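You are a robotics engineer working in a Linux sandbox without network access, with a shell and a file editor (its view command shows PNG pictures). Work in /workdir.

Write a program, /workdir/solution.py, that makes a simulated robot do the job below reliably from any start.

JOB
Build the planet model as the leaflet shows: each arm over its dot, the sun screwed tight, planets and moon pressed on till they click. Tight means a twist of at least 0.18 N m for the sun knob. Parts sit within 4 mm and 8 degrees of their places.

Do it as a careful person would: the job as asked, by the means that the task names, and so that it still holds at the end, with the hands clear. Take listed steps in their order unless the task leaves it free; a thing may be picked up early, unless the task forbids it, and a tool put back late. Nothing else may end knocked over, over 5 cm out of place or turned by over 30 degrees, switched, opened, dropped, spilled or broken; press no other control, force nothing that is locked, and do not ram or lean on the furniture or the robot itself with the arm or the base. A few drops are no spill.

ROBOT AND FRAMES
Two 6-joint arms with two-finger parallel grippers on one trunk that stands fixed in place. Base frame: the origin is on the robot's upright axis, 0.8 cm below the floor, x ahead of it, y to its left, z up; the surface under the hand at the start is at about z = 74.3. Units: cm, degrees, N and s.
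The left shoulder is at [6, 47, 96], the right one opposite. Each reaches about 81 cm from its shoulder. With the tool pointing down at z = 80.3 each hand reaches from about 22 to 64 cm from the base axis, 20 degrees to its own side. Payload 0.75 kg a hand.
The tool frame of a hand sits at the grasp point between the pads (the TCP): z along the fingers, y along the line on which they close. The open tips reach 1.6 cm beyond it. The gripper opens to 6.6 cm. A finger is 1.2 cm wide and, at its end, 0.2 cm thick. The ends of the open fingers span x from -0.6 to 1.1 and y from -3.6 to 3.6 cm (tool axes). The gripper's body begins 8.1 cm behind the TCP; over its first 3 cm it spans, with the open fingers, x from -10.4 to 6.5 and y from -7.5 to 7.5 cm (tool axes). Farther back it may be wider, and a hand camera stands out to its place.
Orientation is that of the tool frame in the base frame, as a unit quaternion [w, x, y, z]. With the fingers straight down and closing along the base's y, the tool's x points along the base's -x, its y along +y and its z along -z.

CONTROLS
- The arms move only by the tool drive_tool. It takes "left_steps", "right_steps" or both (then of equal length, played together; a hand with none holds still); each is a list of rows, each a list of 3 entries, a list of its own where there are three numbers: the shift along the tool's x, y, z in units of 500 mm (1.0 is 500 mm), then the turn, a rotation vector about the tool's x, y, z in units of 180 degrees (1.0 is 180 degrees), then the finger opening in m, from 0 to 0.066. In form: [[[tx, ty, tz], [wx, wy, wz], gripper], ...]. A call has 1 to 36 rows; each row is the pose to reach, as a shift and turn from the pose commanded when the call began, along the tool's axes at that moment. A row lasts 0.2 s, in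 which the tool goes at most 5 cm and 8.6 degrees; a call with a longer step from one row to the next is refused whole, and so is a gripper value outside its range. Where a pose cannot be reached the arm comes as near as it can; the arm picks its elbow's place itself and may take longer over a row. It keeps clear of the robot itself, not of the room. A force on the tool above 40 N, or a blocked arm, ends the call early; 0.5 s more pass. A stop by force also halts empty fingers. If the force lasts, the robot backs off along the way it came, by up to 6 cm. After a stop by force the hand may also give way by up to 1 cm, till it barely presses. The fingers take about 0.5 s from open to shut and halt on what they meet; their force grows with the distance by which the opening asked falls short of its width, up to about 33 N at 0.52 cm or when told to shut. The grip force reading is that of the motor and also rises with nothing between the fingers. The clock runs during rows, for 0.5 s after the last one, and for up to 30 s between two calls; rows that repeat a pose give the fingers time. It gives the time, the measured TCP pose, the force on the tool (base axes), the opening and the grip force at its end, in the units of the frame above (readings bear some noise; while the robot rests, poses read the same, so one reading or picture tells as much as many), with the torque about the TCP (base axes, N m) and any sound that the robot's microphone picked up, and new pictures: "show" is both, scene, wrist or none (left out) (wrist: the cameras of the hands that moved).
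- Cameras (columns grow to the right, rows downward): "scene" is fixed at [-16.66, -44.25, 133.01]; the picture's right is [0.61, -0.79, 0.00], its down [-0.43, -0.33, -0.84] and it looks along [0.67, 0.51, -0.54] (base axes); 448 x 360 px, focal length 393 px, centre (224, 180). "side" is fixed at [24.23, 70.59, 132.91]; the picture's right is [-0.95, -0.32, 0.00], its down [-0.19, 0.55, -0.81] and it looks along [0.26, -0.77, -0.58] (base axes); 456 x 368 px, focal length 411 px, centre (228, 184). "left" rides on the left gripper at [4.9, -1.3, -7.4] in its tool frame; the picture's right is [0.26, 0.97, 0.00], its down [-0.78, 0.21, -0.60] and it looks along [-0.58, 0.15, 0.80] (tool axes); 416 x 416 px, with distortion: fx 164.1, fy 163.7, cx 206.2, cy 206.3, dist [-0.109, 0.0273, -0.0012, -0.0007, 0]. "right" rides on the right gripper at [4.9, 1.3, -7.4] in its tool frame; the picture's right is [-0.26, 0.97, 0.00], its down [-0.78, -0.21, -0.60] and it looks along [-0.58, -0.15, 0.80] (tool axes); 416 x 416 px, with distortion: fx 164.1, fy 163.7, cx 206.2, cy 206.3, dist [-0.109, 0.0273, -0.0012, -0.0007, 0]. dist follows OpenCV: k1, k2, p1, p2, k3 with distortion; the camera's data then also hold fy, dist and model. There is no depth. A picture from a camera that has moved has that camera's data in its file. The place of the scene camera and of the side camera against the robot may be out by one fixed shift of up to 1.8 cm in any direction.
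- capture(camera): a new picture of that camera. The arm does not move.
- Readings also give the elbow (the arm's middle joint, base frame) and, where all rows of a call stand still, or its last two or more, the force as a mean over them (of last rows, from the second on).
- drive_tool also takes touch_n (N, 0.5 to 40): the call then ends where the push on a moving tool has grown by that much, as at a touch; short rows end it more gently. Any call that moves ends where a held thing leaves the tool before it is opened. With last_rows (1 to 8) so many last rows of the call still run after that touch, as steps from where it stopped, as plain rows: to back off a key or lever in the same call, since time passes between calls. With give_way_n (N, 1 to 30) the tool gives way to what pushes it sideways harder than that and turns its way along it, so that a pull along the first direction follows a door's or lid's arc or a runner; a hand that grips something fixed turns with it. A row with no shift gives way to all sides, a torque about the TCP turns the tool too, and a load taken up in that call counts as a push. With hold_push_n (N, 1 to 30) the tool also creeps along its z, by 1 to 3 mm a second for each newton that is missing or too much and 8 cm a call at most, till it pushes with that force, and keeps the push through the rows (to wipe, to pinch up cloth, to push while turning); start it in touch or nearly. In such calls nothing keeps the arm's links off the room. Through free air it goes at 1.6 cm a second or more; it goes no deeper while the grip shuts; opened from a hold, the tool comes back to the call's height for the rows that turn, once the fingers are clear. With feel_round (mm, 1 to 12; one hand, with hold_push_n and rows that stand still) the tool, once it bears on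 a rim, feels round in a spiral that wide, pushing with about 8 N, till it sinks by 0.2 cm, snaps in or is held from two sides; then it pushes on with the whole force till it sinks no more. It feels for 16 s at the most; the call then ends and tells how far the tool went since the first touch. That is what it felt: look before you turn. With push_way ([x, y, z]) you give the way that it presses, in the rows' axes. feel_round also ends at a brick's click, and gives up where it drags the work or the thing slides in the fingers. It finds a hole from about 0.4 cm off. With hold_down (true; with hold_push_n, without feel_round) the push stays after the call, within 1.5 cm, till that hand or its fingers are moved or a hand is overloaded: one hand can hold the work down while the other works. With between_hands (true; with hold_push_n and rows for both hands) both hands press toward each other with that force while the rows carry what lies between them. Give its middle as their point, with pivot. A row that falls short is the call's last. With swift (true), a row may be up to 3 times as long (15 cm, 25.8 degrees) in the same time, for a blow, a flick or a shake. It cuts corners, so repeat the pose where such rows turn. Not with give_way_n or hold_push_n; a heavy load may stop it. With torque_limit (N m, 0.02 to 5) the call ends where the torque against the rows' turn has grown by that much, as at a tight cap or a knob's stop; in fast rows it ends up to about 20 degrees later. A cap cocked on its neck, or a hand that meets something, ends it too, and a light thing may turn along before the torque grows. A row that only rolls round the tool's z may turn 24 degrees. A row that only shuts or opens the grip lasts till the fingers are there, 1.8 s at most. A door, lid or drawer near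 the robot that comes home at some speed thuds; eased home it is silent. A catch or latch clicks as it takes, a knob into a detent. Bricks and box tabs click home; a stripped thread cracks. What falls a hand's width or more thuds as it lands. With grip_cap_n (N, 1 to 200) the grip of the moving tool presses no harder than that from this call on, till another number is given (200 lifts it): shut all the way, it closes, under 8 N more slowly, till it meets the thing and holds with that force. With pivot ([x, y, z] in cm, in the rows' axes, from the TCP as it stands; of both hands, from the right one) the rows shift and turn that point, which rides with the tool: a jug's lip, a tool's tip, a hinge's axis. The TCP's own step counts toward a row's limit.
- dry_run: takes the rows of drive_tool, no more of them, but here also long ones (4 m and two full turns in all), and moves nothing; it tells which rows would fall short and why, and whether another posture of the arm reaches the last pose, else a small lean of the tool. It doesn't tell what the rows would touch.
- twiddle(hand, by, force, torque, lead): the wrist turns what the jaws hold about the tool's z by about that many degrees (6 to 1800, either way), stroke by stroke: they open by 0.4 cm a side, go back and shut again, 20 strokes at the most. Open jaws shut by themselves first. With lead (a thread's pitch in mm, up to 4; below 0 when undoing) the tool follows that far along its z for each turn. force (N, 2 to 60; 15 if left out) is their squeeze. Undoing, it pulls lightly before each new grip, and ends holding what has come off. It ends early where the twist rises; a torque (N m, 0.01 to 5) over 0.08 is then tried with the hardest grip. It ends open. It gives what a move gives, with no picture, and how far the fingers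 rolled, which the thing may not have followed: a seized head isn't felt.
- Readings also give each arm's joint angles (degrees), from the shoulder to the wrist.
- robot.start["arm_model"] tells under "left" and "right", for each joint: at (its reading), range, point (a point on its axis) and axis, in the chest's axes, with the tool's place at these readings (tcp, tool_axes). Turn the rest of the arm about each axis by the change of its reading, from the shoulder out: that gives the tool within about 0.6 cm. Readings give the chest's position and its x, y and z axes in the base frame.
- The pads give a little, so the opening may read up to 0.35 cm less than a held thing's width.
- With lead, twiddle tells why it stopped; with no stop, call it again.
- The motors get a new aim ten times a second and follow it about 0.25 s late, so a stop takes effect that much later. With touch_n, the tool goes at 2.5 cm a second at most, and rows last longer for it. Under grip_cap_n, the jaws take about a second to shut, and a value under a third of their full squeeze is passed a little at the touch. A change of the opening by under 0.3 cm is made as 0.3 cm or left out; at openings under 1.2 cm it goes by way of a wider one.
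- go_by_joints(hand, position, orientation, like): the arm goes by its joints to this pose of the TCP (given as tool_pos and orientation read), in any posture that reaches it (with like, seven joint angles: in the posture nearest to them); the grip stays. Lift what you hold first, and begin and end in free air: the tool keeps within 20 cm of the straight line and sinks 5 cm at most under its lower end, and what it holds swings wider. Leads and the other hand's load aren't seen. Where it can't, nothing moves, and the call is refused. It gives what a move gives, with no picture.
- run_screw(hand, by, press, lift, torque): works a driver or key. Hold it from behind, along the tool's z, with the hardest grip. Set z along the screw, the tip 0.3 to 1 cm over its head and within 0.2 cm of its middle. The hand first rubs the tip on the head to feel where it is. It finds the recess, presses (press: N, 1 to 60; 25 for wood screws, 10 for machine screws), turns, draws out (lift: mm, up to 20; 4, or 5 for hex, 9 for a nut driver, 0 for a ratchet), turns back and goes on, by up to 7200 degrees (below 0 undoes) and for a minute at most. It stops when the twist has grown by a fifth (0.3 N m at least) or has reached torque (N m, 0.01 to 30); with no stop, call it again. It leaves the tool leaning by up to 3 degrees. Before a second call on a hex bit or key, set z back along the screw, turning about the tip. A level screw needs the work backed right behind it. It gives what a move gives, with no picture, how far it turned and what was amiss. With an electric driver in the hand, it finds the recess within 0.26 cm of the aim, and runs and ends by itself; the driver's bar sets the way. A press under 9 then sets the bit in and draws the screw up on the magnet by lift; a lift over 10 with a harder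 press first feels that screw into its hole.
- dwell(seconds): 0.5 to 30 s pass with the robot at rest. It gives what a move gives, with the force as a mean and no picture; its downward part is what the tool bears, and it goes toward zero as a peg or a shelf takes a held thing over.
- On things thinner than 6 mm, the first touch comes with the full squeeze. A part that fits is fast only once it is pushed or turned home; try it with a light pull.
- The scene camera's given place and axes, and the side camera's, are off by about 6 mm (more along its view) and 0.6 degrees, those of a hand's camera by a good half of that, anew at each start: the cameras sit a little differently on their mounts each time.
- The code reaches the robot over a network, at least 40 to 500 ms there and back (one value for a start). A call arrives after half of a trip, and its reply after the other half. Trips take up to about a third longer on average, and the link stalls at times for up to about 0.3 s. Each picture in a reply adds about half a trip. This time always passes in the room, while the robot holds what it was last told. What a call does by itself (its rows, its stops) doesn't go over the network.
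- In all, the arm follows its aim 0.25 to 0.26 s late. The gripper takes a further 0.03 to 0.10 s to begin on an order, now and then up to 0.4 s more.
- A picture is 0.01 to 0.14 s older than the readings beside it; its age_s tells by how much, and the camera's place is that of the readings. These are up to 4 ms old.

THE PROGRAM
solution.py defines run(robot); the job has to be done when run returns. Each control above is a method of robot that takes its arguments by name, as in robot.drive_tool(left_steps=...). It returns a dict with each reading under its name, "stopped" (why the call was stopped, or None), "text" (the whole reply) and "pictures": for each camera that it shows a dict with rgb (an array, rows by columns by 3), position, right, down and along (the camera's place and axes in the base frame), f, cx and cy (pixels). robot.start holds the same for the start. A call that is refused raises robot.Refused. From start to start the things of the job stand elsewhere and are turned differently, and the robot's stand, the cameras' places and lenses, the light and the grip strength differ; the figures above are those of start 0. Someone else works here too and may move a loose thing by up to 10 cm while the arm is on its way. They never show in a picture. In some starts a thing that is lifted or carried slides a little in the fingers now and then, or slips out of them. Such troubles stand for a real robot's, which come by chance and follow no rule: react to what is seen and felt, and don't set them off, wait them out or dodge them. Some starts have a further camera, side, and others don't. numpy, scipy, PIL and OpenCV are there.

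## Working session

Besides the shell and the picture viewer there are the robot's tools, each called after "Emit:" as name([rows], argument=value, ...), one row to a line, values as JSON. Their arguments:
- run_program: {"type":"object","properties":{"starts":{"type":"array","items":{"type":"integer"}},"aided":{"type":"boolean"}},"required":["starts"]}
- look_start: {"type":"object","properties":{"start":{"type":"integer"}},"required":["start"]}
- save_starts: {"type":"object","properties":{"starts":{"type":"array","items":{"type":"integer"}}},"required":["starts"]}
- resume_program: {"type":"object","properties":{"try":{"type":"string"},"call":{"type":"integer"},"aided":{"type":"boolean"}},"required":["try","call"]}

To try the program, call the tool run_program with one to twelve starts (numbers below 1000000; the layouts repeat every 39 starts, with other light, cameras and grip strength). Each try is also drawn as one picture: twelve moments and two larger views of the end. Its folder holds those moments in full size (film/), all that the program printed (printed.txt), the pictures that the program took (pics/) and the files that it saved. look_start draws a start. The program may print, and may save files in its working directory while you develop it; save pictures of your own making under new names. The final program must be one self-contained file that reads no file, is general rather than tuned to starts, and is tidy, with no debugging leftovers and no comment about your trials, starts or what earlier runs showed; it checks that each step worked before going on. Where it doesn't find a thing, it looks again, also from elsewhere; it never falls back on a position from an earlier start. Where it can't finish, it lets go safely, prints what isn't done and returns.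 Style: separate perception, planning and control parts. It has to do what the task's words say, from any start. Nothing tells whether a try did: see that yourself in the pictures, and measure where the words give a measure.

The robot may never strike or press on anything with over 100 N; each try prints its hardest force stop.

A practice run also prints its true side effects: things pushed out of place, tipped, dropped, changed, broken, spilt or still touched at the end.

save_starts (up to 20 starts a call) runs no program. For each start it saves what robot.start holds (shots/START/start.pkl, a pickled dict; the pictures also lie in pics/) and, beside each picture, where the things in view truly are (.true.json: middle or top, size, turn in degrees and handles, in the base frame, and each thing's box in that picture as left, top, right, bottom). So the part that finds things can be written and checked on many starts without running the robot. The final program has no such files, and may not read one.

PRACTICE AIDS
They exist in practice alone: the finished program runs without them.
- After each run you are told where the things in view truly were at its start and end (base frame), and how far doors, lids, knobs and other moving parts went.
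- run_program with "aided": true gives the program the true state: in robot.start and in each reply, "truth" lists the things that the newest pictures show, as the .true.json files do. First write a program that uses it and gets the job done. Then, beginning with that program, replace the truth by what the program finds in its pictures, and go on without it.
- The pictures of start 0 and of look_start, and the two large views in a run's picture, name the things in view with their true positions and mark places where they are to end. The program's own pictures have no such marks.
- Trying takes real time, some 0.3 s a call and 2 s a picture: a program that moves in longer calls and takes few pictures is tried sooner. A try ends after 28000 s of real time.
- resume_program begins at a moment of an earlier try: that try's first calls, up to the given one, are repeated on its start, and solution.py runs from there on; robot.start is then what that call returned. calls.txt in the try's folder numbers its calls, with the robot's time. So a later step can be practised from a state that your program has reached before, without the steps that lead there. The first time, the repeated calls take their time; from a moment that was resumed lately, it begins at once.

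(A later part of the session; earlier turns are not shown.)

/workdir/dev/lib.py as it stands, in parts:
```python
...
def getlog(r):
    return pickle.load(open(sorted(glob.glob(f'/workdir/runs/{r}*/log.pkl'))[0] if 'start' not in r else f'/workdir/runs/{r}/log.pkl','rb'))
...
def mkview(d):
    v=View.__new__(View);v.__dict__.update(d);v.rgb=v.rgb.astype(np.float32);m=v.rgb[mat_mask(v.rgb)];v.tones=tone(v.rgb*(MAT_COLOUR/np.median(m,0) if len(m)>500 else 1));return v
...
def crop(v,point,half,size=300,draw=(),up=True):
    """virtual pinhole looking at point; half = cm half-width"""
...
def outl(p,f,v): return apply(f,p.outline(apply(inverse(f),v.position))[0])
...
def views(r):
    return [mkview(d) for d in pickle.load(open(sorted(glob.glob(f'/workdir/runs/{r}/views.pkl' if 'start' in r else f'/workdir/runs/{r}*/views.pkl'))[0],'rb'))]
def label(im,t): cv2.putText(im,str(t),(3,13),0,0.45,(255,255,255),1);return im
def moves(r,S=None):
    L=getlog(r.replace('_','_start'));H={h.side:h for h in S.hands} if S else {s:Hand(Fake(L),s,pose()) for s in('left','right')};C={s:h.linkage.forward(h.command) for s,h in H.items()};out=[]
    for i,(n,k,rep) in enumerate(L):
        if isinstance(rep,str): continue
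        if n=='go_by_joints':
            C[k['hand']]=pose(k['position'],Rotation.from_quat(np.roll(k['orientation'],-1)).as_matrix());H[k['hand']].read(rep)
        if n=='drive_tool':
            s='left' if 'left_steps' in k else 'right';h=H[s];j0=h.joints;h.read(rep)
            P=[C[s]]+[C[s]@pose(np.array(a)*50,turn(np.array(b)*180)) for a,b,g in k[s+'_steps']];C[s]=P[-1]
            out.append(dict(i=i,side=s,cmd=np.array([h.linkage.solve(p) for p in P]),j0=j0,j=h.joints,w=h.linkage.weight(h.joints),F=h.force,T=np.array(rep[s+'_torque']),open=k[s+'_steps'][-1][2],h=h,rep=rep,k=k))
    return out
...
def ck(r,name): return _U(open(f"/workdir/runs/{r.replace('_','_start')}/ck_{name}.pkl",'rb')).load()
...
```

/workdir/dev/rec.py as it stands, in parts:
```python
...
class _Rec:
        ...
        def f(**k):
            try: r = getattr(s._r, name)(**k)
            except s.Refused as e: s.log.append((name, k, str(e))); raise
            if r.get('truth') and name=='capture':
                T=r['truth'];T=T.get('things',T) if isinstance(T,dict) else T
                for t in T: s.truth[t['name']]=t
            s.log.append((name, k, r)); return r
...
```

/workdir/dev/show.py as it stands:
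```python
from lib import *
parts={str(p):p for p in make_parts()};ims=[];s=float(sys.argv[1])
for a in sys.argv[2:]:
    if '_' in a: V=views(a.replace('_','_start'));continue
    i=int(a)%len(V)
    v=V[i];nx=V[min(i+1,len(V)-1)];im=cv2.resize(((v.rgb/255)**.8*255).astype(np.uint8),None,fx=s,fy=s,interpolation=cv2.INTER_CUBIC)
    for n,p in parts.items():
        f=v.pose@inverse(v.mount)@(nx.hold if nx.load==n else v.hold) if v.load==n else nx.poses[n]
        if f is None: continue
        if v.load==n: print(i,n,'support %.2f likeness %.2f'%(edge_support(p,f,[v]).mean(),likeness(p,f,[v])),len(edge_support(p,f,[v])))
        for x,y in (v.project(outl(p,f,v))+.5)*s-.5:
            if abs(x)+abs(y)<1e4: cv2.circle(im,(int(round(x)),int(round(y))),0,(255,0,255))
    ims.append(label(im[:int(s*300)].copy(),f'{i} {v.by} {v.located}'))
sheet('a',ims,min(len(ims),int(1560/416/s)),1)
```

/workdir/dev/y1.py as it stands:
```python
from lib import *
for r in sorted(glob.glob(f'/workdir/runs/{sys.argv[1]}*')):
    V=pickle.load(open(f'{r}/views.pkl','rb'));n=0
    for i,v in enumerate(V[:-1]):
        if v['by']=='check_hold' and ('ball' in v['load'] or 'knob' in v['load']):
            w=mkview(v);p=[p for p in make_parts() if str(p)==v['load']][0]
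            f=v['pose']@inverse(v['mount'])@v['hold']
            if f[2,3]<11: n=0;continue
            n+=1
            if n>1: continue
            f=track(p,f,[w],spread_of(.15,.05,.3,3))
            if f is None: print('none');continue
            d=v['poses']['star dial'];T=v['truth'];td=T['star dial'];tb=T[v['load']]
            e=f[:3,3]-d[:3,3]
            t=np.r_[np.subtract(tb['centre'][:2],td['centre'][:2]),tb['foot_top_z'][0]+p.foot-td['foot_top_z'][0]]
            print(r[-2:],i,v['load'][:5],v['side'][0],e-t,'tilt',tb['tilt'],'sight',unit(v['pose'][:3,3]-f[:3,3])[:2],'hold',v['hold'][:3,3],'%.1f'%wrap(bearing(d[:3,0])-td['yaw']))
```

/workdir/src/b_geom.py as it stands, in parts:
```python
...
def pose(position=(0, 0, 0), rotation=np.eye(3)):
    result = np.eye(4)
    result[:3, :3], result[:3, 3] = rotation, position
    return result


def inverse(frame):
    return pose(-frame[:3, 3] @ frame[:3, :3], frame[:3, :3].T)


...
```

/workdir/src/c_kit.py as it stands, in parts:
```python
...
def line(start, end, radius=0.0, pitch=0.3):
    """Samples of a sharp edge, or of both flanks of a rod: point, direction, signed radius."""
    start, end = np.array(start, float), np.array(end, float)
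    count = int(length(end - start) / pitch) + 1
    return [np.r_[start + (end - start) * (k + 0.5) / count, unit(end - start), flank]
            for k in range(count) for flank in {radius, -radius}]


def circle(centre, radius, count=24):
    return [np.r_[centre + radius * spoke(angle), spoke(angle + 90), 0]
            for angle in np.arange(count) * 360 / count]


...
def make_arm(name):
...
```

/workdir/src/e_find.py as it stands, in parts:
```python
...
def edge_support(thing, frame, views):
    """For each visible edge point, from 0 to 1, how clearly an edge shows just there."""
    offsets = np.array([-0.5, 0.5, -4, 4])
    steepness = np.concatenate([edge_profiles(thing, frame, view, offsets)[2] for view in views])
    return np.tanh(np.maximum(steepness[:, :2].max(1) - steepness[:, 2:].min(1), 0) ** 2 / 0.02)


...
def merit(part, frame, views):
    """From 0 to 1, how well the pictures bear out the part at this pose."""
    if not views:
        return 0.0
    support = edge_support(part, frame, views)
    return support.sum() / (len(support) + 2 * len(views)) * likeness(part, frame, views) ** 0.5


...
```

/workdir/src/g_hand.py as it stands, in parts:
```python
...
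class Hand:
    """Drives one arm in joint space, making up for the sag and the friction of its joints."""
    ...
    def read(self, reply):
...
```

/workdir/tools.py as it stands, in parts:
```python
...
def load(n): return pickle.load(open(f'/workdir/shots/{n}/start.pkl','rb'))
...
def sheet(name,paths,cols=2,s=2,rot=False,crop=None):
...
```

```bash
cd /workdir; sed -i 's/            print(r\[-2:\],i,v\[.load.\]\[:5\]/            t=turn(Z*bearing(v["base"][:3,0]))@t\n&/' dev/y1.py; (cd dev; python3 y1.py 028 | cut -c1-45); for s in 14 28; do grep -A12 'inspect venus' runs/028_start$s/printed.txt | cut -c1-200| sed 's/  */ /g' | grep -v 'hover\|dip'; done; grep -A17 'inspect earth' runs/028_start18/printed.txt | cut -c1-200| sed 's/  */ /g'
```

```text
t0 99 sun k r [-0.01 -0.    0.09] tilt 0 sigh
t0 129 venus r [0.08 0.08 0.03] tilt 1 sight 
t0 142 mercu r [-0.03 -0.02  0.02] tilt 0 sig
t0 155 mars  l [-0.03  0.11  0.05] tilt 2 sig
11 103 sun k l [-0.03 -0.01  0.02] tilt 1 sig
11 134 venus l [ 0.01 -0.    0.01] tilt 0 sig
11 158 mercu l [0.05 0.06 0.04] tilt 1 sight 
11 171 mars  l [ 0.06 -0.13  0.  ] tilt 0 sig
11 184 moon  r [-0.17  0.25  0.01] tilt 1 sig
11 197 earth r [-0.16  0.25  0.04] tilt 0 sig
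11 210 satur l [ 0.1  -0.02  0.07] tilt 0 sig
12 96 sun k l [ 0.03 -0.01  0.08] tilt 0 sigh
12 126 venus l [-0.09 -0.05  0.01] tilt 0 sig
12 138 mercu r [-0.02  0.01  0.04] tilt 0 sig
12 151 mars  l [ 0.06 -0.08  0.06] tilt 0 sig
14 84 sun k r [0.02 0.06 0.06] tilt 0 sight [
14 120 venus r [-0.04  0.11 -0.4 ] tilt 1 sig
18 98 sun k l [0.1  0.01 0.14] tilt 0 sight [
18 127 venus l [-0.07  0.03 -0.04] tilt 0 sig
18 159 mercu l [ 0.1  -0.01  0.02] tilt 0 sig
18 172 mars  l [-0.15  0.14  0.09] tilt 0 sig
18 207 moon  r [-0.13  0.4   0.01] tilt 0 sig
18 220 earth r [-0.12  0.35 -0.02] tilt 1 sig
28 98 sun k r [-0.01  0.02  0.01] tilt 1 sigh
28 150 venus r [-0.   -0.09 -0.13] tilt 0 sig
30 91 sun k r [0.01 0.06 0.16] tilt 0 sight [
30 128 venus l [-0.01 -0.02  0.02] tilt 0 sig
 inspect venus ball (array([ 0.01, 0.02, 0.09, -0. , -0. , -0.03]), np.float64(1.39096620418345), np.float64(0.0)) [110, 111, 112, 113] 4 ([38.1, 16.1, 76.0], 71.0, 0, [74.9, 77.2])
 axis [0. 0. 1.] tilt 0 ev 2.8/2.8
venus ball right lean 40 yb -90 cost 4.4 True 477.7
 fit 114 True [-0.01 -0. 0. -0. 0. 0. ]
 fit 115 True [-0. 0. 0. -0. 0. 0.]
 fit 116 True [ 0. 0. 0. -0. -0. 0.]
 at [-0.05 0.03 -0.05 -0.07 0.02 0.14] [ 2.3 7.6 -5.5]
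 closed 1.8 [0.04 0.32 0.62 0.32 0.01 0.13]
 hold 117 True [ 0.08 0.2 0.01 -0. -0. -0. ] 1.8 ([38.1, 16.6, 83.2], 71.0, 1, [82.0, 84.3])
 pin [ 0.01 -0.06 0.02 -0. -0. -1.1 ] merit 0.60 [118, 119]
 hold 120 True [-0.01 0.02 0. -0. -0. -0. ] 1.8 ([52.3, -2.8, 89.3], 117.0, 1, [88.2, 90.5])
 inspect venus ball (array([-0. , 0.01, 0.09, -0. , -0. , -0.07]), np.float64(1.3923205002557923), np.float64(0.0)) [129, 130, 131, 132] 4 ([62.2, 16.7, 75.7], -45.0, 0, [74.5, 76.8])
 axis [-0.01 0.01 1. ] tilt 1 ev 7.4/7.4
venus ball left lean 35 yb -90 cost 3.4 False 1006.4
 fit 133 True [-0. -0.02 0. 0. -0. -0. ]
 fit 134 True [ 0.01 0. 0. 0. -0. -0. ]
 fit 135 True [ 0. -0. 0. 0. -0. -0.]
 at [ 0.01 -0.01 0.04 0.15 0.11 -0.22] [-3.1 2.8 -0.2]
 closed 1.8 [ 0.04 -0. 0.07 0.31 -0.05 -0.31]
 hold 136 True [ 0.06 -0.09 0. 0. 0. 0. ] 1.8 ([62.3, 16.5, 82.0], -44.0, 1, [80.8, 83.2])
 hold 137 True [-0.01 0.01 0. 0. -0. 0. ] 1.8 ([38.8, -7.5, 80.6], -57.0, 1, [79.4, 81.8])
 hold 138 True [-0.01 0.01 0. -0. -0. 0. ] 1.8 ([38.7, -7.6, 76.4], -57.0, 1, [75.2, 77.5])
 put ([38.8, -7.7, 75.7], -57.0, 0, [74.5, 76.8])
 inspect venus ball (array([ 0.02, 0.04, 0.09, -0. , -0. , -0.09]), np.float64(1.393923250149116), np.float64(0.2964510972016479)) [140, 141, 142, 143] 4 ([38.8, -7.7, 75.7], -57.0, 0, [74.5, 76.
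 axis [0. 0. 1.] tilt 0 ev 6.5/6.5
venus ball right lean 40 yb -90 cost 4.9 True 1065.4
 fit 144 True [-0.02 0.01 0. 0. 0. 0. ]
 fit 145 True [ 0. 0. 0. -0. 0. 0.]
 fit 146 True [0. 0. 0. 0. 0. 0.]
 at [ 0.03 0.04 0.04 0.09 -0.08 0.05] [ 4.2 2.6 -2.1]
 closed 1.77 [ 0.03 0.03 0.03 0.05 -0.13 0.12]
 hold 147 True [-0.01 0.04 0. 0. -0. -0. ] 1.77 ([38.8, -7.8, 81.6], -57.0, 0, [80.5, 82.8])
 pin [ 0.1 -0.02 -0.22 1.02 2.28 1.1 ] merit 0.55 [148, 149]
 hold 150 True [-0.03 0.04 0. -0. -0. -0. ] 1.77 ([59.8, -3.9, 88.4], -97.0, 0, [87.3, 89.6])
 inspect earth ball (array([ 0.07, 0.04, 0.05, 0. , -0. , -0.2 ]), np.float64(1.4493357970905953), np.float64(0.0)) [210, 211, 212, 213] 4 ([61.9, -24.7, 75.3], 13.0, 0, [74.1, 76.5])
 axis [-0.55 -0.15 0.82] tilt 35 ev -1.6/-5.9
earth ball right lean 30 yb -90 cost 1.6 True 1726.3
 fit 214 True [-0.04 -0. 0. 0. 0. -0. ]
 fit 215 True [ 0. -0. 0. 0. -0. -0.]
 fit 216 True [ 0.01 0. 0. 0. -0. -0. ]
 at [ 0. 0.03 -0.01 -0.11 -0.02 0.41] [ 1.1 0.8 -2.8]
 closed 1.85 [ 0.09 0.02 0.04 -0.3 -0.28 0.6 ]
 hold 217 True [ 0.05 -0.04 -0. -0. 0. 0. ] 1.85 ([62.1, -24.7, 81.6], 13.0, 1, [80.4, 82.9])
 pin [ 0.01 0.03 0. -0. -0. 0. ] merit 0.54 [218, 219]
 hold 220 True [ 0.04 0.12 0. 0. -0. -0. ] 1.85 ([45.0, 3.0, 88.2], 45.0, 1, [87.0, 89.4])
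 hover [ 0.1 0.16 1.27 0.47 -0.31 0.12]
 dip [ 0.12 0.16 0.45 -0.05 0.02 0.08] [-6.9 -8.6 4.5]
 in [ 0.2 0.22 0.41 0.1 -0.23 0.15] [ 2.3 3.4 12. ]
Setback: the earth ball is not where it was
checkpoint earthball1 call 988
 on seat? False ([67.4, -5.4, 74.2], -109.0, 65, [72.6, 75.8])
 found earth ball [16.53 -7.07 1.4 ] [-4.97 2.48 0. ] tilt 0 ([67.4, -5.4, 74.2], -109.0, 65, [72.6, 75.8]) [225, 226, 227, 228, 229, 230, 231, 232, 233, 234, 235, 236, 237, 238, 239, 240]
 inspect earth ball (array([ 0.5 , 0.18, -1.13, -0. , -0. , 0.01]), np.float64(0.2670552507686633), np.float64(0.0)) [241, 242, 243] 3 ([67.4, -5.4, 74.2], -109.0, 65, [72.6, 75.8])
 axis [ 0.05 -0.91 0.4 ] tilt 66 ev 8.9/-0.9!
Stopped: there is no way to bring the earth ball to its seat
Not done: earth ball, saturn ball, jupiter ball
real 2693 cpu 125 views 244
 
```

```bash
cd /workdir; ls runs | tr '\n' ' ' | tail -c 900; echo; for f in runs/02[2-5]*/printed.txt; do if grep -q ' ball .*True' $f; then echo == $f; sed -n '/ ball .*lean/,$p' $f | grep -v '  fit\|  at \|closed\|  axis\|inspect\|checkpoint\|hover\|dip\|  pin' | cut -c1-130 | sed 's/  */ /g' | head -24; fi; done | head -120
```

```text
003_start10 004_start0 005_start0 005_start14 006_start0 007_start6 008_start10 008_start14 008_start15 008_start16 008_start18 008_start26 008_start30 008_start35 008_start36 008_start6 009_start10 010_start10 011_start0 012_start0 012_start1 012_start2 012_start3 013_start0 013_start1 013_start2 013_start3 014_start0 015_start0 016_start3 017_start3 018_start0 019_start0 020_start0 021_start0 022_start0 023_start0 024_start1 024_start10 024_start2 024_start3 024_start4 024_start5 024_start8 024_start9 025_start9 026_start10 027_start14 027_start15 027_start16 027_start18 027_start26 027_start30 027_start35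 027_start36 027_start6 028_start0 028_start11 028_start12 028_start14 028_start16 028_start18 028_start28 028_start30 028_start35 028_start7 
== runs/023_start0/printed.txt
venus ball right lean 35 y-bearing -90 cost 1.3 True 0s
 hold 3 True [-0. 0.04 0.03 0. -0. 0. ] tilt 0.3 1.76 ([29.2, 11.2, 82.7], -83.0, 0, [81.5, 83.9])
 hold 6 True [ 0. 0. 0.04 0. -0. 0. ] tilt 0.2 1.76 ([50.6, -6.1, 89.5], -84.0, 0, [88.3, 90.6])
 in [ 0.1 0.09 0.69 0.45 -0.05 -0.13] [ 1.6 0.4 11.1]
 hold 7 True [-0.01 -0.01 0.04 0. 0. 0. ] tilt 0.0 1.76 ([50.7, -6.1, 89.1], -82.0, 1, [87.9, 90.3])
 in [ 0.15 0.1 0.69 0.75 -0.21 -0.29] [ 4.6 2.6 10.7]
 hold 8 True [ 0. -0.01 0.04 0. 0. 0. ] tilt 0.1 1.76 ([50.6, -6.1, 89.4], -82.0, 2, [88.2, 90.6])
 in [ 0.19 0.07 0.73 0.93 -0.28 -0.42] [ 8.3 4.5 12.1]
 hold 9 True [-0. -0.01 0.04 0. -0. 0. ] tilt 0.3 1.76 ([50.6, -6.1, 89.3], -81.0, 2, [88.1, 90.5])
 in [-0.09 0.12 0.32 0.16 -0. 0.09] [ 5.5 4.6 10.3]
 push 3 [-0.07 0.14 0.31 0.31 -0.02 -0.01] [ 7.5 5.1 11.7] 1.76 {} []
 push 6 [-0.07 0.14 0.31 0.31 -0.02 -0.01] [ 1.7 2. 14.7] 1.76 {} []
 push 10 [-0.1 0.15 0.21 0.43 0.3 -0.13] [-2.5 -0.2 16.6] 1.76 {} []
 push 14 [-0.11 0.11 -0.1 0.32 0.63 -0.21] [-1.9 -0.3 18.6] 1.74 {'heard': 'snap'} ['heard: snap']
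 push 18 [-0.09 0.12 -0.14 0.32 0.6 -0.25] [ 6.2 4.3 23.5] 1.74 {} []
 push 22 [-0.33 -0.71 -2.68 -1.89 2.36 -0.17] [ 9.6 6.6 16.2] 0.27 {} []
Traceback (most recent call last):
 File "solution.py", line 1630, in run
 try: _run(REC)
 ~~~~^^^^^
 File "solution.py", line 1589, in run
 SAVE(S,p.name);bring(S,p,press)
 ~~~~~^^^^^^^^^^^
 File "solution.py", line 1551, in bring
== runs/024_start10/printed.txt
venus ball left lean 30 yb -90 cost 1.4 True 916.8
 hold 115 True [-0.02 -0.06 0. 0. -0. 0. ] tilt 0.3 1.77 ([40.8, 38.3, 81.3], -110.0, 0, [80.2, 82.5])
 hold 118 True [-0.06 0.01 0. 0. -0. 0. ] tilt 0.4 1.77 ([53.5, 9.7, 88.0], -12.0, 1, [86.8, 89.1])
 in [ 0.02 -0.04 0.18 0.02 0.28 0. ] [ 2.2 -0.8 11.7]
 push 6.0 [ 0.07 -0.08 0.09 -0.14 -0.23 -0.22] [-2.1 0.3 14. ] 1.77
 push 8.0 [ 0.07 -0.07 0.08 -0.17 -0.13 -0.04] [ 2.9 -0.8 13.9] 1.77
 push 10.0 [ 0.04 -0.05 0.06 -0.06 -0.08 -0.12] [ 5.4 -3.3 17.3] 1.77
 push 12.0 [-0.13 0.08 -0.78 0.47 0.71 -0.14] [ 5.6 -5. 14.1] 1.55
 push 14.0 [-0.14 0.09 -0.8 0.55 0.64 -0.16] [ 4.6 -5. 17. ] 1.55
 push 16.0 [-0.16 0.1 -0.8 0.48 0.72 -0.1 ] [-3.7 0.7 17. ] 1.55
 push 18.0 [-0.17 0.12 -0.81 0.49 0.75 -0.1 ] [ 0.2 -0.9 20.2] 1.52
 push 20.0 [-0.17 0.12 -0.82 0.5 0.75 -0.1 ] [ 2.5 -1.9 21.9] 1.52
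 push 22.0 [-0.62 0.85 -2.85 2.11 2.73 -0.04] [ 5.7 -4.2 11.3] 0.35
 end ([53.4, 9.7, 87.2], 25.0, 0, [86.0, 88.3]) ([51.1, 5.0, 80.3], 3.0, 0, [74.0, 86.6])
venus ball left lean 30 yb -90 cost 1.7 True 974.6
 hold 123 True [ 0.06 -0.06 0. -0. -0. 0. ] tilt 0.2 1.77 ([53.4, 9.7, 91.4], 26.0, 2, [90.2, 92.6])
 hold 126 True [-0. 0.01 0. 0. 0. 0. ] tilt 0.4 1.77 ([53.3, 9.7, 88.2], 12.0, 1, [87.0, 89.4])
 in [-0.01 0.04 -0.05 0.04 0.14 0.29] [ 6.9 -4.2 8.9]
 push 6.0 [-0.01 0.03 -0.07 -0.24 0.04 0.12] [ 3.2 -1.4 12. ] 1.77
 push 8.0 [-0.03 0.03 -0.08 -0.23 0.11 0.09] [ 2.8 -0.1 14.6] 1.77
 push 10.0 [-0.03 0.04 -0.08 -0.15 0.06 0.04] [ 1.4 0.2 16.4] 1.77
 push 12.0 [-0.04 0.04 -0.09 -0.15 0.18 0.09] [ 1.1 -0.8 18.3] 1.77
 !! snap None
 push 14.0 [-0.07 0.11 -0.52 0.09 0.54 0.16] [-0.9 1. 17.4] 1.77
== runs/024_start3/printed.txt
venus ball left lean 40 yb -90 cost 6.8 True 1102.1
 hold 130 True [ 0.04 0.03 0. 0. -0. 0. ] tilt 0.1 1.76 ([36.2, 18.6, 81.2], 106.0, 0, [80.1, 82.4])
 hold 133 True [-0. -0.03 0. 0. -0. -0. ] tilt 0.3 1.76 ([57.5, 0.0, 88.1], 20.0, 1, [86.9, 89.2])
 in [-0.06 -0.02 0.1 0.01 0.11 -0.08] [ 1.1 -2.1 7.5]
 push 6.0 [-0.04 -0.02 0.06 0.11 -0.15 -0.13] [ 3.8 -2.4 12. ] 1.78
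 push 8.0 [-0.05 -0.04 0.07 0.01 -0.19 -0.21] [ 8.4 -12.1 15.2] 1.78
 push 10.0 [-0.06 -0.02 0.07 -0.1 0.01 -0.17] [-0.5 0.2 14. ] 1.78
 push 12.0 [-0.04 0. 0.05 0.04 -0. 0.04] [-5.3 6. 16.8] 1.79
 push 14.0 [-0.04 0. 0.04 0. 0.07 0.1 ] [ 10.2 -13.5 20.9] 1.79
 push 16.0 [-0.03 -0. 0.03 0.01 0.08 0.11] [ 6.2 -7. 22.1] 1.79
 push 18.0 [-0.01 0.03 0.03 -0.07 0.05 0.21] [ 16.1 -19.7 27. ] 1.79
 push 20.0 [-0.01 0.04 0.03 -0.05 0.02 0.26] [-0.1 1.2 27.1] 1.79
 push 22.0 [-0.01 0.04 0.02 -0.04 0.02 0.26] [ 1. 0.7 29.1] 1.79
Traceback (most recent call last):
 File "solution.py", line 1818, in run
 try: _run(REC)
 ~~~~^^^^^
 File "solution.py", line 1757, in run
 builder.build()
 ~~~~~~~~~~~~~^^
 File "solution.py", line 1751, in build
 self.fit(part)
 ~~~~~~~~^^^^^^
 File "solution.py", line 1736, in fit
== runs/024_start4/printed.txt
venus ball left lean 30 yb -90 cost 1.9 True 1012.6
 hold 133 True [ 0.03 -0. 0. -0. 0. 0. ] tilt 0.6 1.76 ([31.3, 15.9, 82.9], -49.0, 1, [81.7, 84.0])
 hold 136 True [-0.04 -0.02 0. 0. -0. 0. ] tilt 0.5 1.76 ([50.0, 2.5, 89.0], -141.0, 2, [87.8, 90.2])
 in [-0.03 -0.01 0.25 0.07 -0.1 -0.1 ] [ 1. -3. 8.7]
 push 6.0 [-0.02 -0. 0.23 0.07 -0.1 -0.1 ] [ 1. -1.2 14.1] 1.76
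 push 8.0 [-0. -0.01 0.21 -0.07 -0.25 -0.12] [ 5.5 -7.2 16.8] 1.76
 push 10.0 [-0.04 0.02 0.18 -0.03 -0.07 0.07] [-0.8 0.5 16.3] 1.76
 push 12.0 [-0.08 0.08 -0.14 0.2 0.07 0.27] [ 0.2 0.5 18.3] 1.76
 push 14.0 [-0.09 0.08 -0.19 0.17 0.19 -0.04] [ 3.6 -4.6 19.7] 1.76
 push 16.0 [-0.18 0.13 -0.58 0.53 0.56 0.07] [ 2.6 -2.3 18.9] 1.76
 push 18.0 [-0.28 0.16 -0.81 0.71 0.91 -0.03] [-0.5 -0.6 20.2] 1.76
 !! snap None
 push 20.0 [-0.38 0.18 -1.29 0.83 1.35 -0.09] [ 6.4 -8.6 22.1] 1.64
Traceback (most recent call last):
 File "solution.py", line 1818, in run
 try: _run(REC)
 ~~~~^^^^^
 File "solution.py", line 1757, in run
 builder.build()
 ~~~~~~~~~~~~~^^
 File "solution.py", line 1751, in build
 self.fit(part)
 ~~~~~~~~^^^^^^
 File "solution.py", line 1736, in fit
== runs/024_start5/printed.txt
venus ball left lean 30 yb -90 cost 2.8 True 1009.0
 hold 123 True [ 0.04 0.01 0. -0. -0. 0. ] tilt 0.5 1.77 ([48.9, 33.7, 81.1], 153.0, 1, [79.9, 82.3])
Setback: the pin for the venus ball is not to be seen
venus ball left lean 30 yb -91 cost 1.2 True 1037.1
 hold 128 True [-0.03 -0.02 0. 0. 0. 0. ] tilt 0.3 1.77 ([51.8, 1.8, 87.7], 78.0, 1, [86.5, 88.9])
 in [-0.01 -0.03 0.06 0.01 0.01 0.27] [ 2.5 -2.6 6.2]
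 push 6.0 [-0.02 -0.03 0.04 0.04 0.07 -0.11] [ 2.9 -4.7 10.1] 1.77
 push 8.0 [-0.02 -0.04 0.03 0.17 -0.31 -0.24] [ 7.2 -10.3 14. ] 1.77
 push 10.0 [-0.03 -0.03 0.03 0.1 -0.3 -0.17] [ 7.3 -9.5 16.2] 1.77
 push 12.0 [-0.04 -0.02 0.02 0.12 -0.28 -0.17] [ 9.4 -11. 17.2] 1.77
 !! snap None
 push 14.0 [-0.04 -0.04 -0.09 -0.1 -0.21 -0.14] [ 11. -12.3 19.1] 1.77
Traceback (most recent call last):
 File "solution.py", line 1818, in run
 try: _run(REC)
 ~~~~^^^^^
 File "solution.py", line 1757, in run
 builder.build()
 ~~~~~~~~~~~~~^^
```

```bash
cd /workdir; cat > dev/y2.py <<'E'
from lib import *
r,name,view,n=sys.argv[1],sys.argv[2],int(sys.argv[3]),int(sys.argv[4])
S=ck(r,name);V=pickle.load(open(f"/workdir/runs/{r.replace('_','_start')}/views.pkl",'rb'));c=V[view]['call']
for h in S.hands: print(h.side,'slack',h.slack[0],h.slack[1])
for m in moves(r):
    if c-3<m['i']<c+n:
        print(m['i'],m['side'][0],len(m['cmd'])-1,'cmd-j0',(m['cmd'][-1]-m['j0'])[:5],'moved',(m['j']-m['j0'])[:5],'%.3f'%m['open']);l=m
print(l['j'],l['w'])
E
cd dev; python3 y2.py 028_0 marsball 155 16;  python3 y2.py 028_18 earthball 220 16; python3 y2.py 028_14 venusball 116 8
```

```text
left slack [-0.81 -1.15  1.33 -0.97 -1.   -1.4 ] [-0.02 -0.15  2.    0.54 -0.62  0.89]
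right slack [-0.33 -0.25 -0.57 -0.15 -0.21 -0.3 ] [0.19 0.55 0.39 0.18 0.16 0.41]
  !! None stopped in row 5 (right hand): the held thing left the tool; the commanded pose is now the measured one
  !! thud stopped in row 7 (right hand): the held thing left the tool; the commanded pose is now the measured one
left slack [-0.35 -0.16 -0.45 -0.04 -0.06 -0.59] [0.22 0.26 0.24 0.15 0.24 0.08]
right slack [-0.88 -1.2   0.42 -0.57 -0.56 -0.39] [ 0.02 -0.7   1.18 -0.16 -0.34  0.39]
  !! None stopped in row 6 (left hand): the held thing left the tool; the commanded pose is now the measured one
  !! None stopped in row 28 (left hand): the torque grew by the amount asked; the commanded pose is now the measured one
  !! None stopped in row 4 (left hand): the torque grew by the amount asked; the commanded pose is now the measured one
  !! snap None
  !! snap None
  !! snap None
  !! snap None
967 r 4 cmd-j0 [ 1.95 -9.72 13.44 -2.44 -6.08] moved [ 1.96 -6.69 13.15 -2.18 -5.76] 0.000
968 r 4 cmd-j0 [ 0.09  0.99  3.34 -1.53 -5.2 ] moved [ 0.11  2.34  2.74 -1.2  -4.53] 0.000
970 r 1 cmd-j0 [-0.51 -3.64  1.45 -0.59 -1.6 ] moved [ 0.08 -0.56  1.02 -0.2  -1.09] 0.000
971 r 1 cmd-j0 [-1.04 -2.14  0.44 -0.45 -0.3 ] moved [-0.39 -0.1   0.22  0.    0.22] 0.000
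972 r 1 cmd-j0 [ 0.19 -1.07 -1.1  -0.52 -0.73] moved [ 0.16  0.19 -0.52 -0.21 -0.21] 0.000
973 r 1 cmd-j0 [ 0.06 -3.17  0.71  0.22 -0.31] moved [0.11 0.06 0.18 0.6  0.1 ] 0.000
974 r 1 cmd-j0 [-0.46 -3.27  0.59 -0.93 -0.63] moved [-0.02  0.    0.19 -0.4  -0.34] 0.000
975 r 1 cmd-j0 [-0.46 -3.31 -0.24 -0.59  0.01] moved [ 0.   -0.07  0.02 -0.2   0.33] 0.000
976 r 1 cmd-j0 [-0.46 -3.25 -0.24  0.18 -0.59] moved [-0.01 -0.28  0.04 -0.    0.03] 0.000
977 r 1 cmd-j0 [-0.46 -0.99 -0.24  0.18 -0.67] moved [-0.01  0.36  0.    0.4  -0.32] 0.000
978 r 1 cmd-j0 [-0.01 -3.28 -0.24 -0.8  -0.08] moved [ 0.01 -0.03 -0.03 -0.7   0.39] 0.000
979 r 1 cmd-j0 [-0.01 -3.28 -0.24  0.95 -0.71] moved [ 0.03 -0.13 -0.04  1.2  -0.22] 0.000
980 r 1 cmd-j0 [-0.45 -2.2  -0.24 -1.24 -0.36] moved [ 0.01 -0.01 -0.45 -0.5   0.14] 0.000
981 r 1 cmd-j0 [-0.45 -2.2   0.85 -0.86 -0.64] moved [-0.02  0.    0.09 -0.3  -0.11] 0.000
982 r 1 cmd-j0 [-0.45 -0.17 -0.19  0.05 -0.37] moved [ 0.02  0.91 -0.24 -0.1  -0.04] 0.000
983 r 1 cmd-j0 [-0.45 -0.98  1.79 -0.64 -0.91] moved [-0.01  0.1   0.02 -0.2  -0.39] 0.000
984 r 1 cmd-j0 [-0.45 -2.21 -0.19  0.05 -0.37] moved [-0.03 -0.1   0.2  -0.01 -0.3 ] 0.000
[  53.45   39.59   68.29   -8.21   41.3  -151.1 ] [ 0.    8.71  3.78  0.02  0.26 -0.01]
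left slack [-0.24 -0.17 -0.56 -0.16 -0.39 -0.46] [0.27 0.35 0.42 0.44 0.26 0.35]
right slack [-0.28 -0.19 -0.59 -0.21 -0.02 -0.12] [0.35 0.31 0.01 0.14 0.24 0.34]
  !! None stopped in row 4 (left hand): the torque grew by the amount asked; the commanded pose is now the measured oneTraceback (most recent call last):
  File "/workdir/dev/y2.py", line 5, in <module>
    for m in moves(r):
             ~~~~~^^^
  File "/workdir/dev/lib.py", line 60, in moves
    out.append(dict(i=i,side=s,cmd=np.array([h.linkage.solve(p) for p in P]),j0=j0,j=h.joints,w=h.linkage.weight(h.joints),F=h.force,T=np.array(rep[s+'_torque']),open=k[s+'_steps'][-1][2],h=h,rep=rep,k=k))
                                   ~~~~~~~~^^^^^^^^^^^^^^^^^^^^^^^^^^^^^^^^^
ValueError: setting an array element with a sequence. The requested array has an inhomogeneous shape after 1 dimensions. The detected shape was (2,) + inhomogeneous part.
Traceback (most recent call last):
  File "/workdir/dev/y2.py", line 5, in <module>
    for m in moves(r):
             ~~~~~^^^
  File "/workdir/dev/lib.py", line 60, in moves
    out.append(dict(i=i,side=s,cmd=np.array([h.linkage.solve(p) for p in P]),j0=j0,j=h.joints,w=h.linkage.weight(h.joints),F=h.force,T=np.array(rep[s+'_torque']),open=k[s+'_steps'][-1][2],h=h,rep=rep,k=k))
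                                   ~~~~~~~~^^^^^^^^^^^^^^^^^^^^^^^^^^^^^^^^^
ValueError: setting an array element with a sequence. The requested array has an inhomogeneous shape after 1 dimensions. The detected shape was (2,) + inhomogeneous part.
```

```bash
cd /workdir; sed -i 's/cmd=np.array(\[h.linkage.solve(p) for p in P\])/P=P,cmd=np.array([np.full(6,np.nan) if (q:=h.linkage.solve(p)) is None else q for p in P])/' dev/lib.py; cat > dev/y3.py <<'E'
from lib import *
import lib;lib.D=lambda *a:0
import matplotlib;matplotlib.use('Agg');import matplotlib.pyplot as plt
R=sys.argv[1:];fig,ax=plt.subplots(len(R),2,figsize=(15,2.6*len(R)))
for a,r in zip(ax,R):
    M=moves(r);L=getlog(r.replace('_','_start'))
    for b,s in zip(a,('left','right')):
        m=[x for x in M if x['side']==s and not x['rep']['stopped']]
        e=np.array([x['cmd'][-1]-x['j']-Hand.SAG*x['w'] for x in m])
        b.plot([x['i'] for x in m],e[:,:5],'.',ms=2);b.set_ylim(-4,4);b.set_title(r+s);b.grid()
        for i,(n,k,_) in enumerate(L):
            if n=='go_by_joints' and k['hand']==s: b.axvline(i,c='k',lw=.5)
plt.tight_layout();plt.savefig('/workdir/tmp/a.png',dpi=90)
E
cd dev; python3 y3.py 028_0 028_18 028_14 028_11
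```

```text
Traceback (most recent call last):
  File "/workdir/dev/y3.py", line 3, in <module>
    import matplotlib;matplotlib.use('Agg');import matplotlib.pyplot as plt
    ^^^^^^^^^^^^^^^^^
ModuleNotFoundError: No module named 'matplotlib'
```

View /workdir/tmp/a.png

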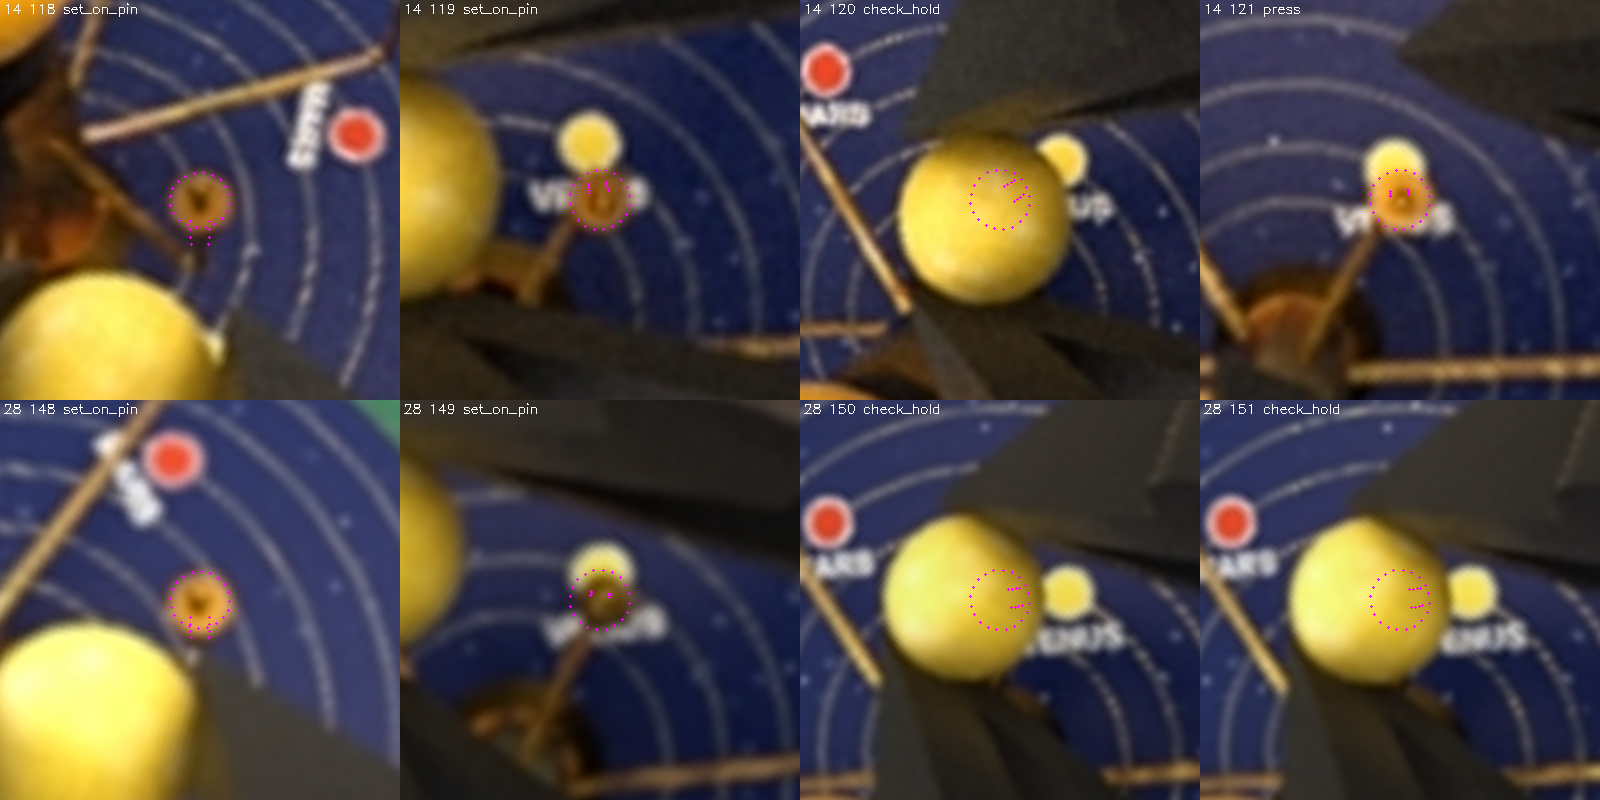

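```bash
cd /workdir; cat > dev/y3.py <<'E'
from lib import *
import lib;lib.D=lambda *a:0
ims=[]
for r in sys.argv[1:]:
    M=moves(r);L=getlog(r.replace('_','_start'))
    for s in ('left','right'):
        im=np.full((240,760,3),255,np.uint8);f=lambda i,e:(int(i*750/len(L)),int(120-e*35))
        for e in range(-3,4): cv2.line(im,f(0,e),f(len(L),e),(200,200,200))
        for x in M:
            if x['side']==s and not x['rep']['stopped']:
                for e,c in zip(x['cmd'][-1]-x['j']-Hand.SAG*x['w'],[(255,0,0),(0,160,0),(0,0,255),(200,200,0),(200,0,200)]):
                    if e==e: cv2.circle(im,f(x['i'],e),1,c,-1)
        for i,(n,k,_) in enumerate(L):
            if n=='go_by_joints' and k['hand']==s: cv2.line(im,f(i,-3),f(i,3),(0,0,0))
        cv2.putText(im,f'{r} {s} {len(L)}',(3,13),0,.45,(0,0,0));ims.append(im)
sheet('a',ims,2,1)
E
cd dev; python3 y3.py 028_0 028_18 028_14 028_11
```

```text
(no output)
```

View /workdir/tmp/a.png

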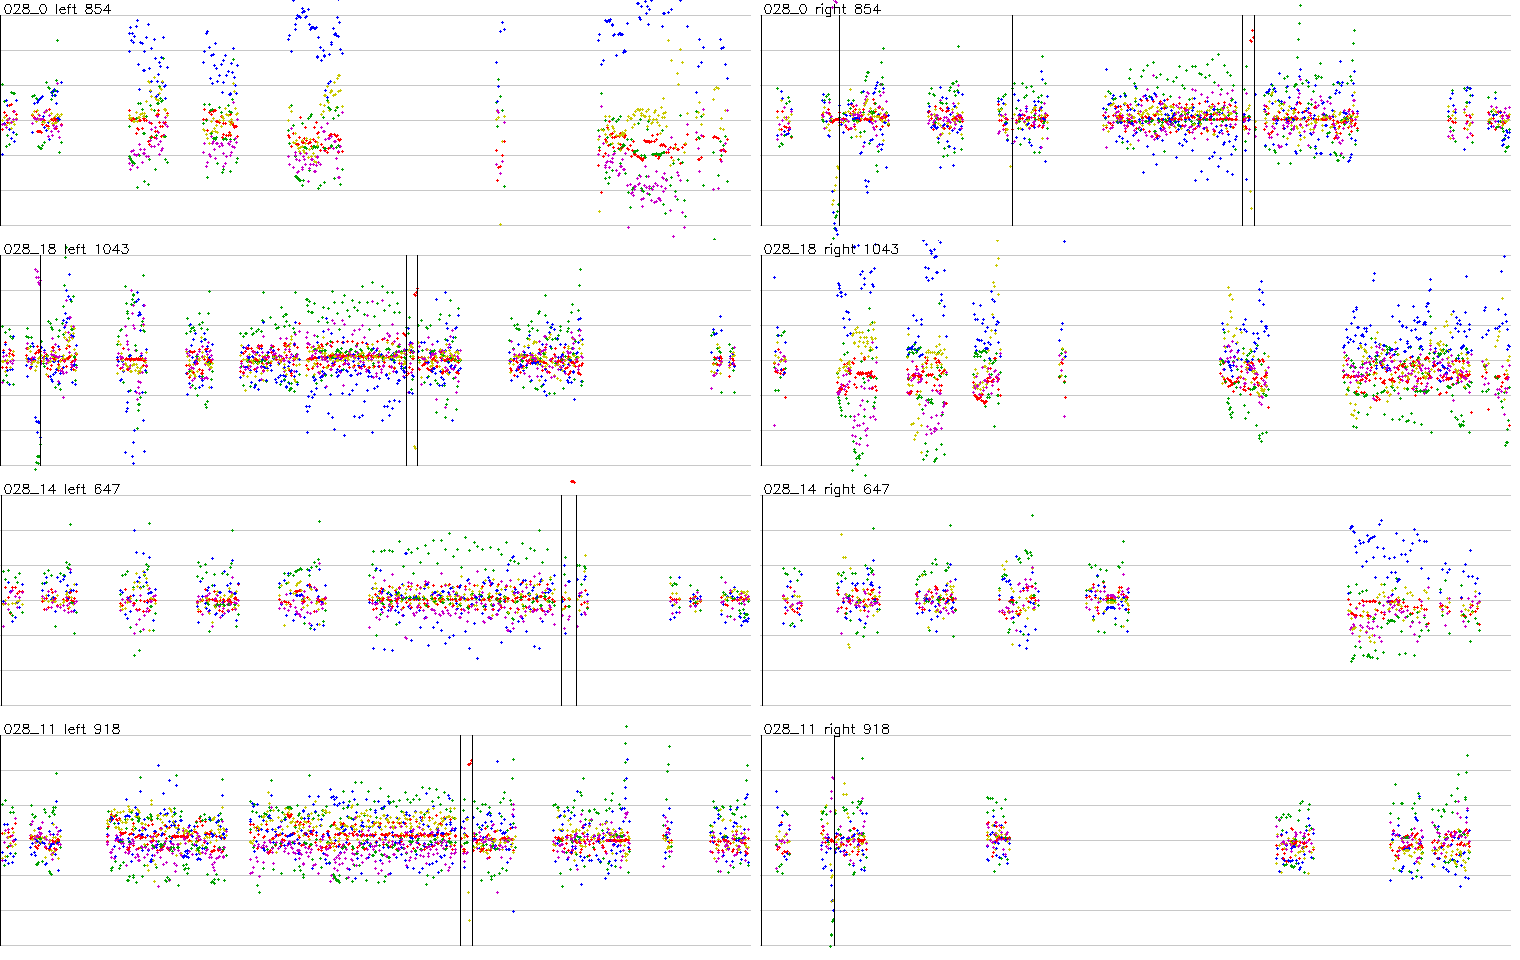

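```bash
cd /workdir; for s in 35 7; do sed -n '/^mercury arm left/,$p' runs/028_start$s/printed.txt | cut -c1-190| sed 's/  */ /g' | head -28; done; sed -n '/inspect moon/,$p' runs/028_start12/printed.txt | cut -c1-220| sed 's/  */ /g' | head -4; grep checkpoint runs/028_start{7,12,35}/printed.txt | cut -d_ -f2- | tr '\n' ';' | sed 's/\/printed.txt:checkpoint//g'
```

```text
mercury arm left lean -45 yb -90 cost 7.5 True 334.9
 fit 63 True [-0.03 0.05 -0. 0.16 -0.11 0.24]
 fit 64 True [-0. 0. -0. 0.11 -0.01 0.04]
 fit 65 True [-0. 0.01 0.01 0.06 0.09 0.09]
 at [-0.03 0.02 -0.06 -0.19 0.11 0.05] [ 1.9 -2.6 -2.9]
 closed 2.9 [-0. -0.06 0.04 -0.28 -0.05 -0.02]
 hold 66 True [ 0.03 -0.09 -0. -0.1 -0.16 -0.18] 2.9 ([34.4, -16.2, 81.1], 100.0, 1, [79.3, 82.8])
 hold 67 True [ 0.38 -0.28 -0.14 -0.64 0.61 -2.35] 2.9 ([49.6, 4.1, 89.8], 146.0, 0, [88.1, 91.6])
 hold 68 True [-0.59 -0.31 -0.02 0.33 1.26 -7.27] 2.9 ([49.3, 4.4, 88.5], 149.0, 1, [86.7, 90.3])
 hold 69 True [ 0.17 -0.07 -0.1 0.58 0.74 -0.91] 2.9 ([49.7, 4.5, 88.4], 156.0, 2, [86.5, 90.2])
 down 1.0 0 [ 0.55 -0.2 1.78 -1.07 -1.52 0.16] [-3.5 6.8 18.1]
 down 1.0 3 [ 0.56 -0.21 1.65 -1.13 -1.5 -0.18] [-0.3 1.5 17.2]
 down 1.0 8 [-1.21 -0.07 -2.03 1.53 1.83 -0.76] [ 0.2 -2. 7. ]
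 down 0.0 0 [-0.5 -0.27 -0.43 -0.08 0.56 -0.25] [-5.7 3.2 0.8]
 home [-0.66 -0.3 -0.77 -0.19 0.89 -0.04] [ 1.8 -5.7 -0.1]
Setback: the mercury arm is not where it was
checkpoint mercuryarm1 call 271
 on seat? False ([46.8, 0.8, 77.2], 117.0, 90, [74.5, 79.8])
Traceback (most recent call last):
 File "solution.py", line 2029, in run
 try: _run(REC)
 ~~~~^^^^^
 File "solution.py", line 1968, in run
 stage()
 ~~~~~^^
 File "solution.py", line 1952, in build
 self.fit(part)
 ~~~~~~~~^^^^^^
mercury arm left lean 35 yb 90 cost 3.9 True 323.0
 fit 63 True [ 0.15 0.08 0.01 -0.11 0.12 -1.24]
 fit 64 True [ 0.01 0. 0.02 -0.22 0.29 -2.16]
 fit 65 True [ 0. -0. 0.04 -0.35 0.56 -0.91]
 at [ 0.01 -0.05 -0.05 0.18 -0.18 0.04] [ 1.5 -0.2 4.2]
 closed 2.92 [ 0.16 -0.1 -0.03 0.15 -0.29 0.49]
 hold 66 True [-0.01 -0.04 -0.04 -0.29 -0.12 0.85] 2.92 ([32.8, 14.7, 82.8], -99.0, 0, [81.1, 84.5])
 !! None stopped in row 26 (left hand): the held thing left the tool; the commanded pose is now the measured one
Setback: stopped in row 26 (left hand): the held thing left the tool; the commanded pose is now the measured one
checkpoint mercuryarm1 call 269
 found mercury arm [-10.57 5.8 2.29] [-9.77 10.12 0. ] tilt 1 ([39.9, 7.9, 78.4], 81.0, 0, [76.7, 80.1]) [67, 68, 69, 70, 71, 72, 73, 74, 75, 76, 77, 78]
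Stopped: there is no way to bring the mercury arm to its seat
Not done: mercury arm, spacer collar, sun knob, venus ball, mercury ball, mars ball, moon ball, earth ball, saturn ball, jupiter ball
real 688 cpu 45 views 79
 
 inspect moon ball (array([ 0.03, -0. , 0.08, -0. , -0. , -0.04]), np.float64(1.0115181740735883), np.float64(0.0)) [154, 155, 156, 157] 4 ([58.5, -23.1, 74.5], 172.0, 0, [73.7, 75.3])
 axis [-0.03 -0.01 1. ] tilt 2 ev 1.1/0.8
Stopped: there is no way to bring the moon ball to its seat
Not done: moon ball, earth ball, saturn ball, jupiter ball
start7 saturnarm call 36;start7 jupiterarm call 73;start7 marsarm call 115;start7 eartharm call 155;start7 venusarm call 187;start7 mercuryarm call 224;start7 mercuryarm1 call 269;start12 saturnarm call 36;start12 jupiterarm call 75;start12 marsarm call 108;start12 eartharm call 151;start12 venusarm call 187;start12 mercuryarm call 217;start12 mercuryarm1 call 246;start12 spacercollar call 299;start12 sunknob call 341;start12 venusball call 522;start12 mercuryball call 578;start12 marsball call 632;start12 moonball call 675;start35 saturnarm call 36;start35 jupiterarm call 74;start35 marsarm call 110;start35 eartharm call 142;start35 venusarm call 180;start35 mercuryarm call 209;start35 mercuryarm1 call 271;
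```

```bash
cd /workdir/dev; python3 show.py 0.93 028_35 66 67 68 69; cp ../tmp/a.png ../tmp/b.png; cat > /tmp/a.py <<'E'
exec(open('/workdir/dev/lib.py').read())
V=pickle.load(open(f'/workdir/runs/028_start35/views.pkl','rb'));ims=[];p=make_arm('mercury')
for i in (66,67,68,69):
    v=mkview(V[i]);t=v.pose@inverse(v.mount);f=t@V[66]['hold'];g=t@V[i+1]['hold']
    ims.append(label(crop(v,f[:3,3],5,390,[outl(p,f,v),outl(p,g,v)]),i));print(merit(p,f,[v]),merit(p,g,[v]),len(edge_support(p,f,[v])),len(edge_support(p,g,[v])))
sheet('a',ims,4,1)
E
python3 /tmp/a.py
```

```text
66 mercury arm support 0.67 likeness 0.66 79
67 mercury arm support 0.81 likeness 0.54 82
68 mercury arm support 0.64 likeness 0.75 78
69 mercury arm support 0.61 likeness 0.77 78
0.5607533604105218 0.5284003397408255 80 79
0.530043018604416 0.5803604845561766 80 82
0.4722662779099273 0.5369412056134517 80 78
0.5309482209231359 0.5423546343788956 80 78
```

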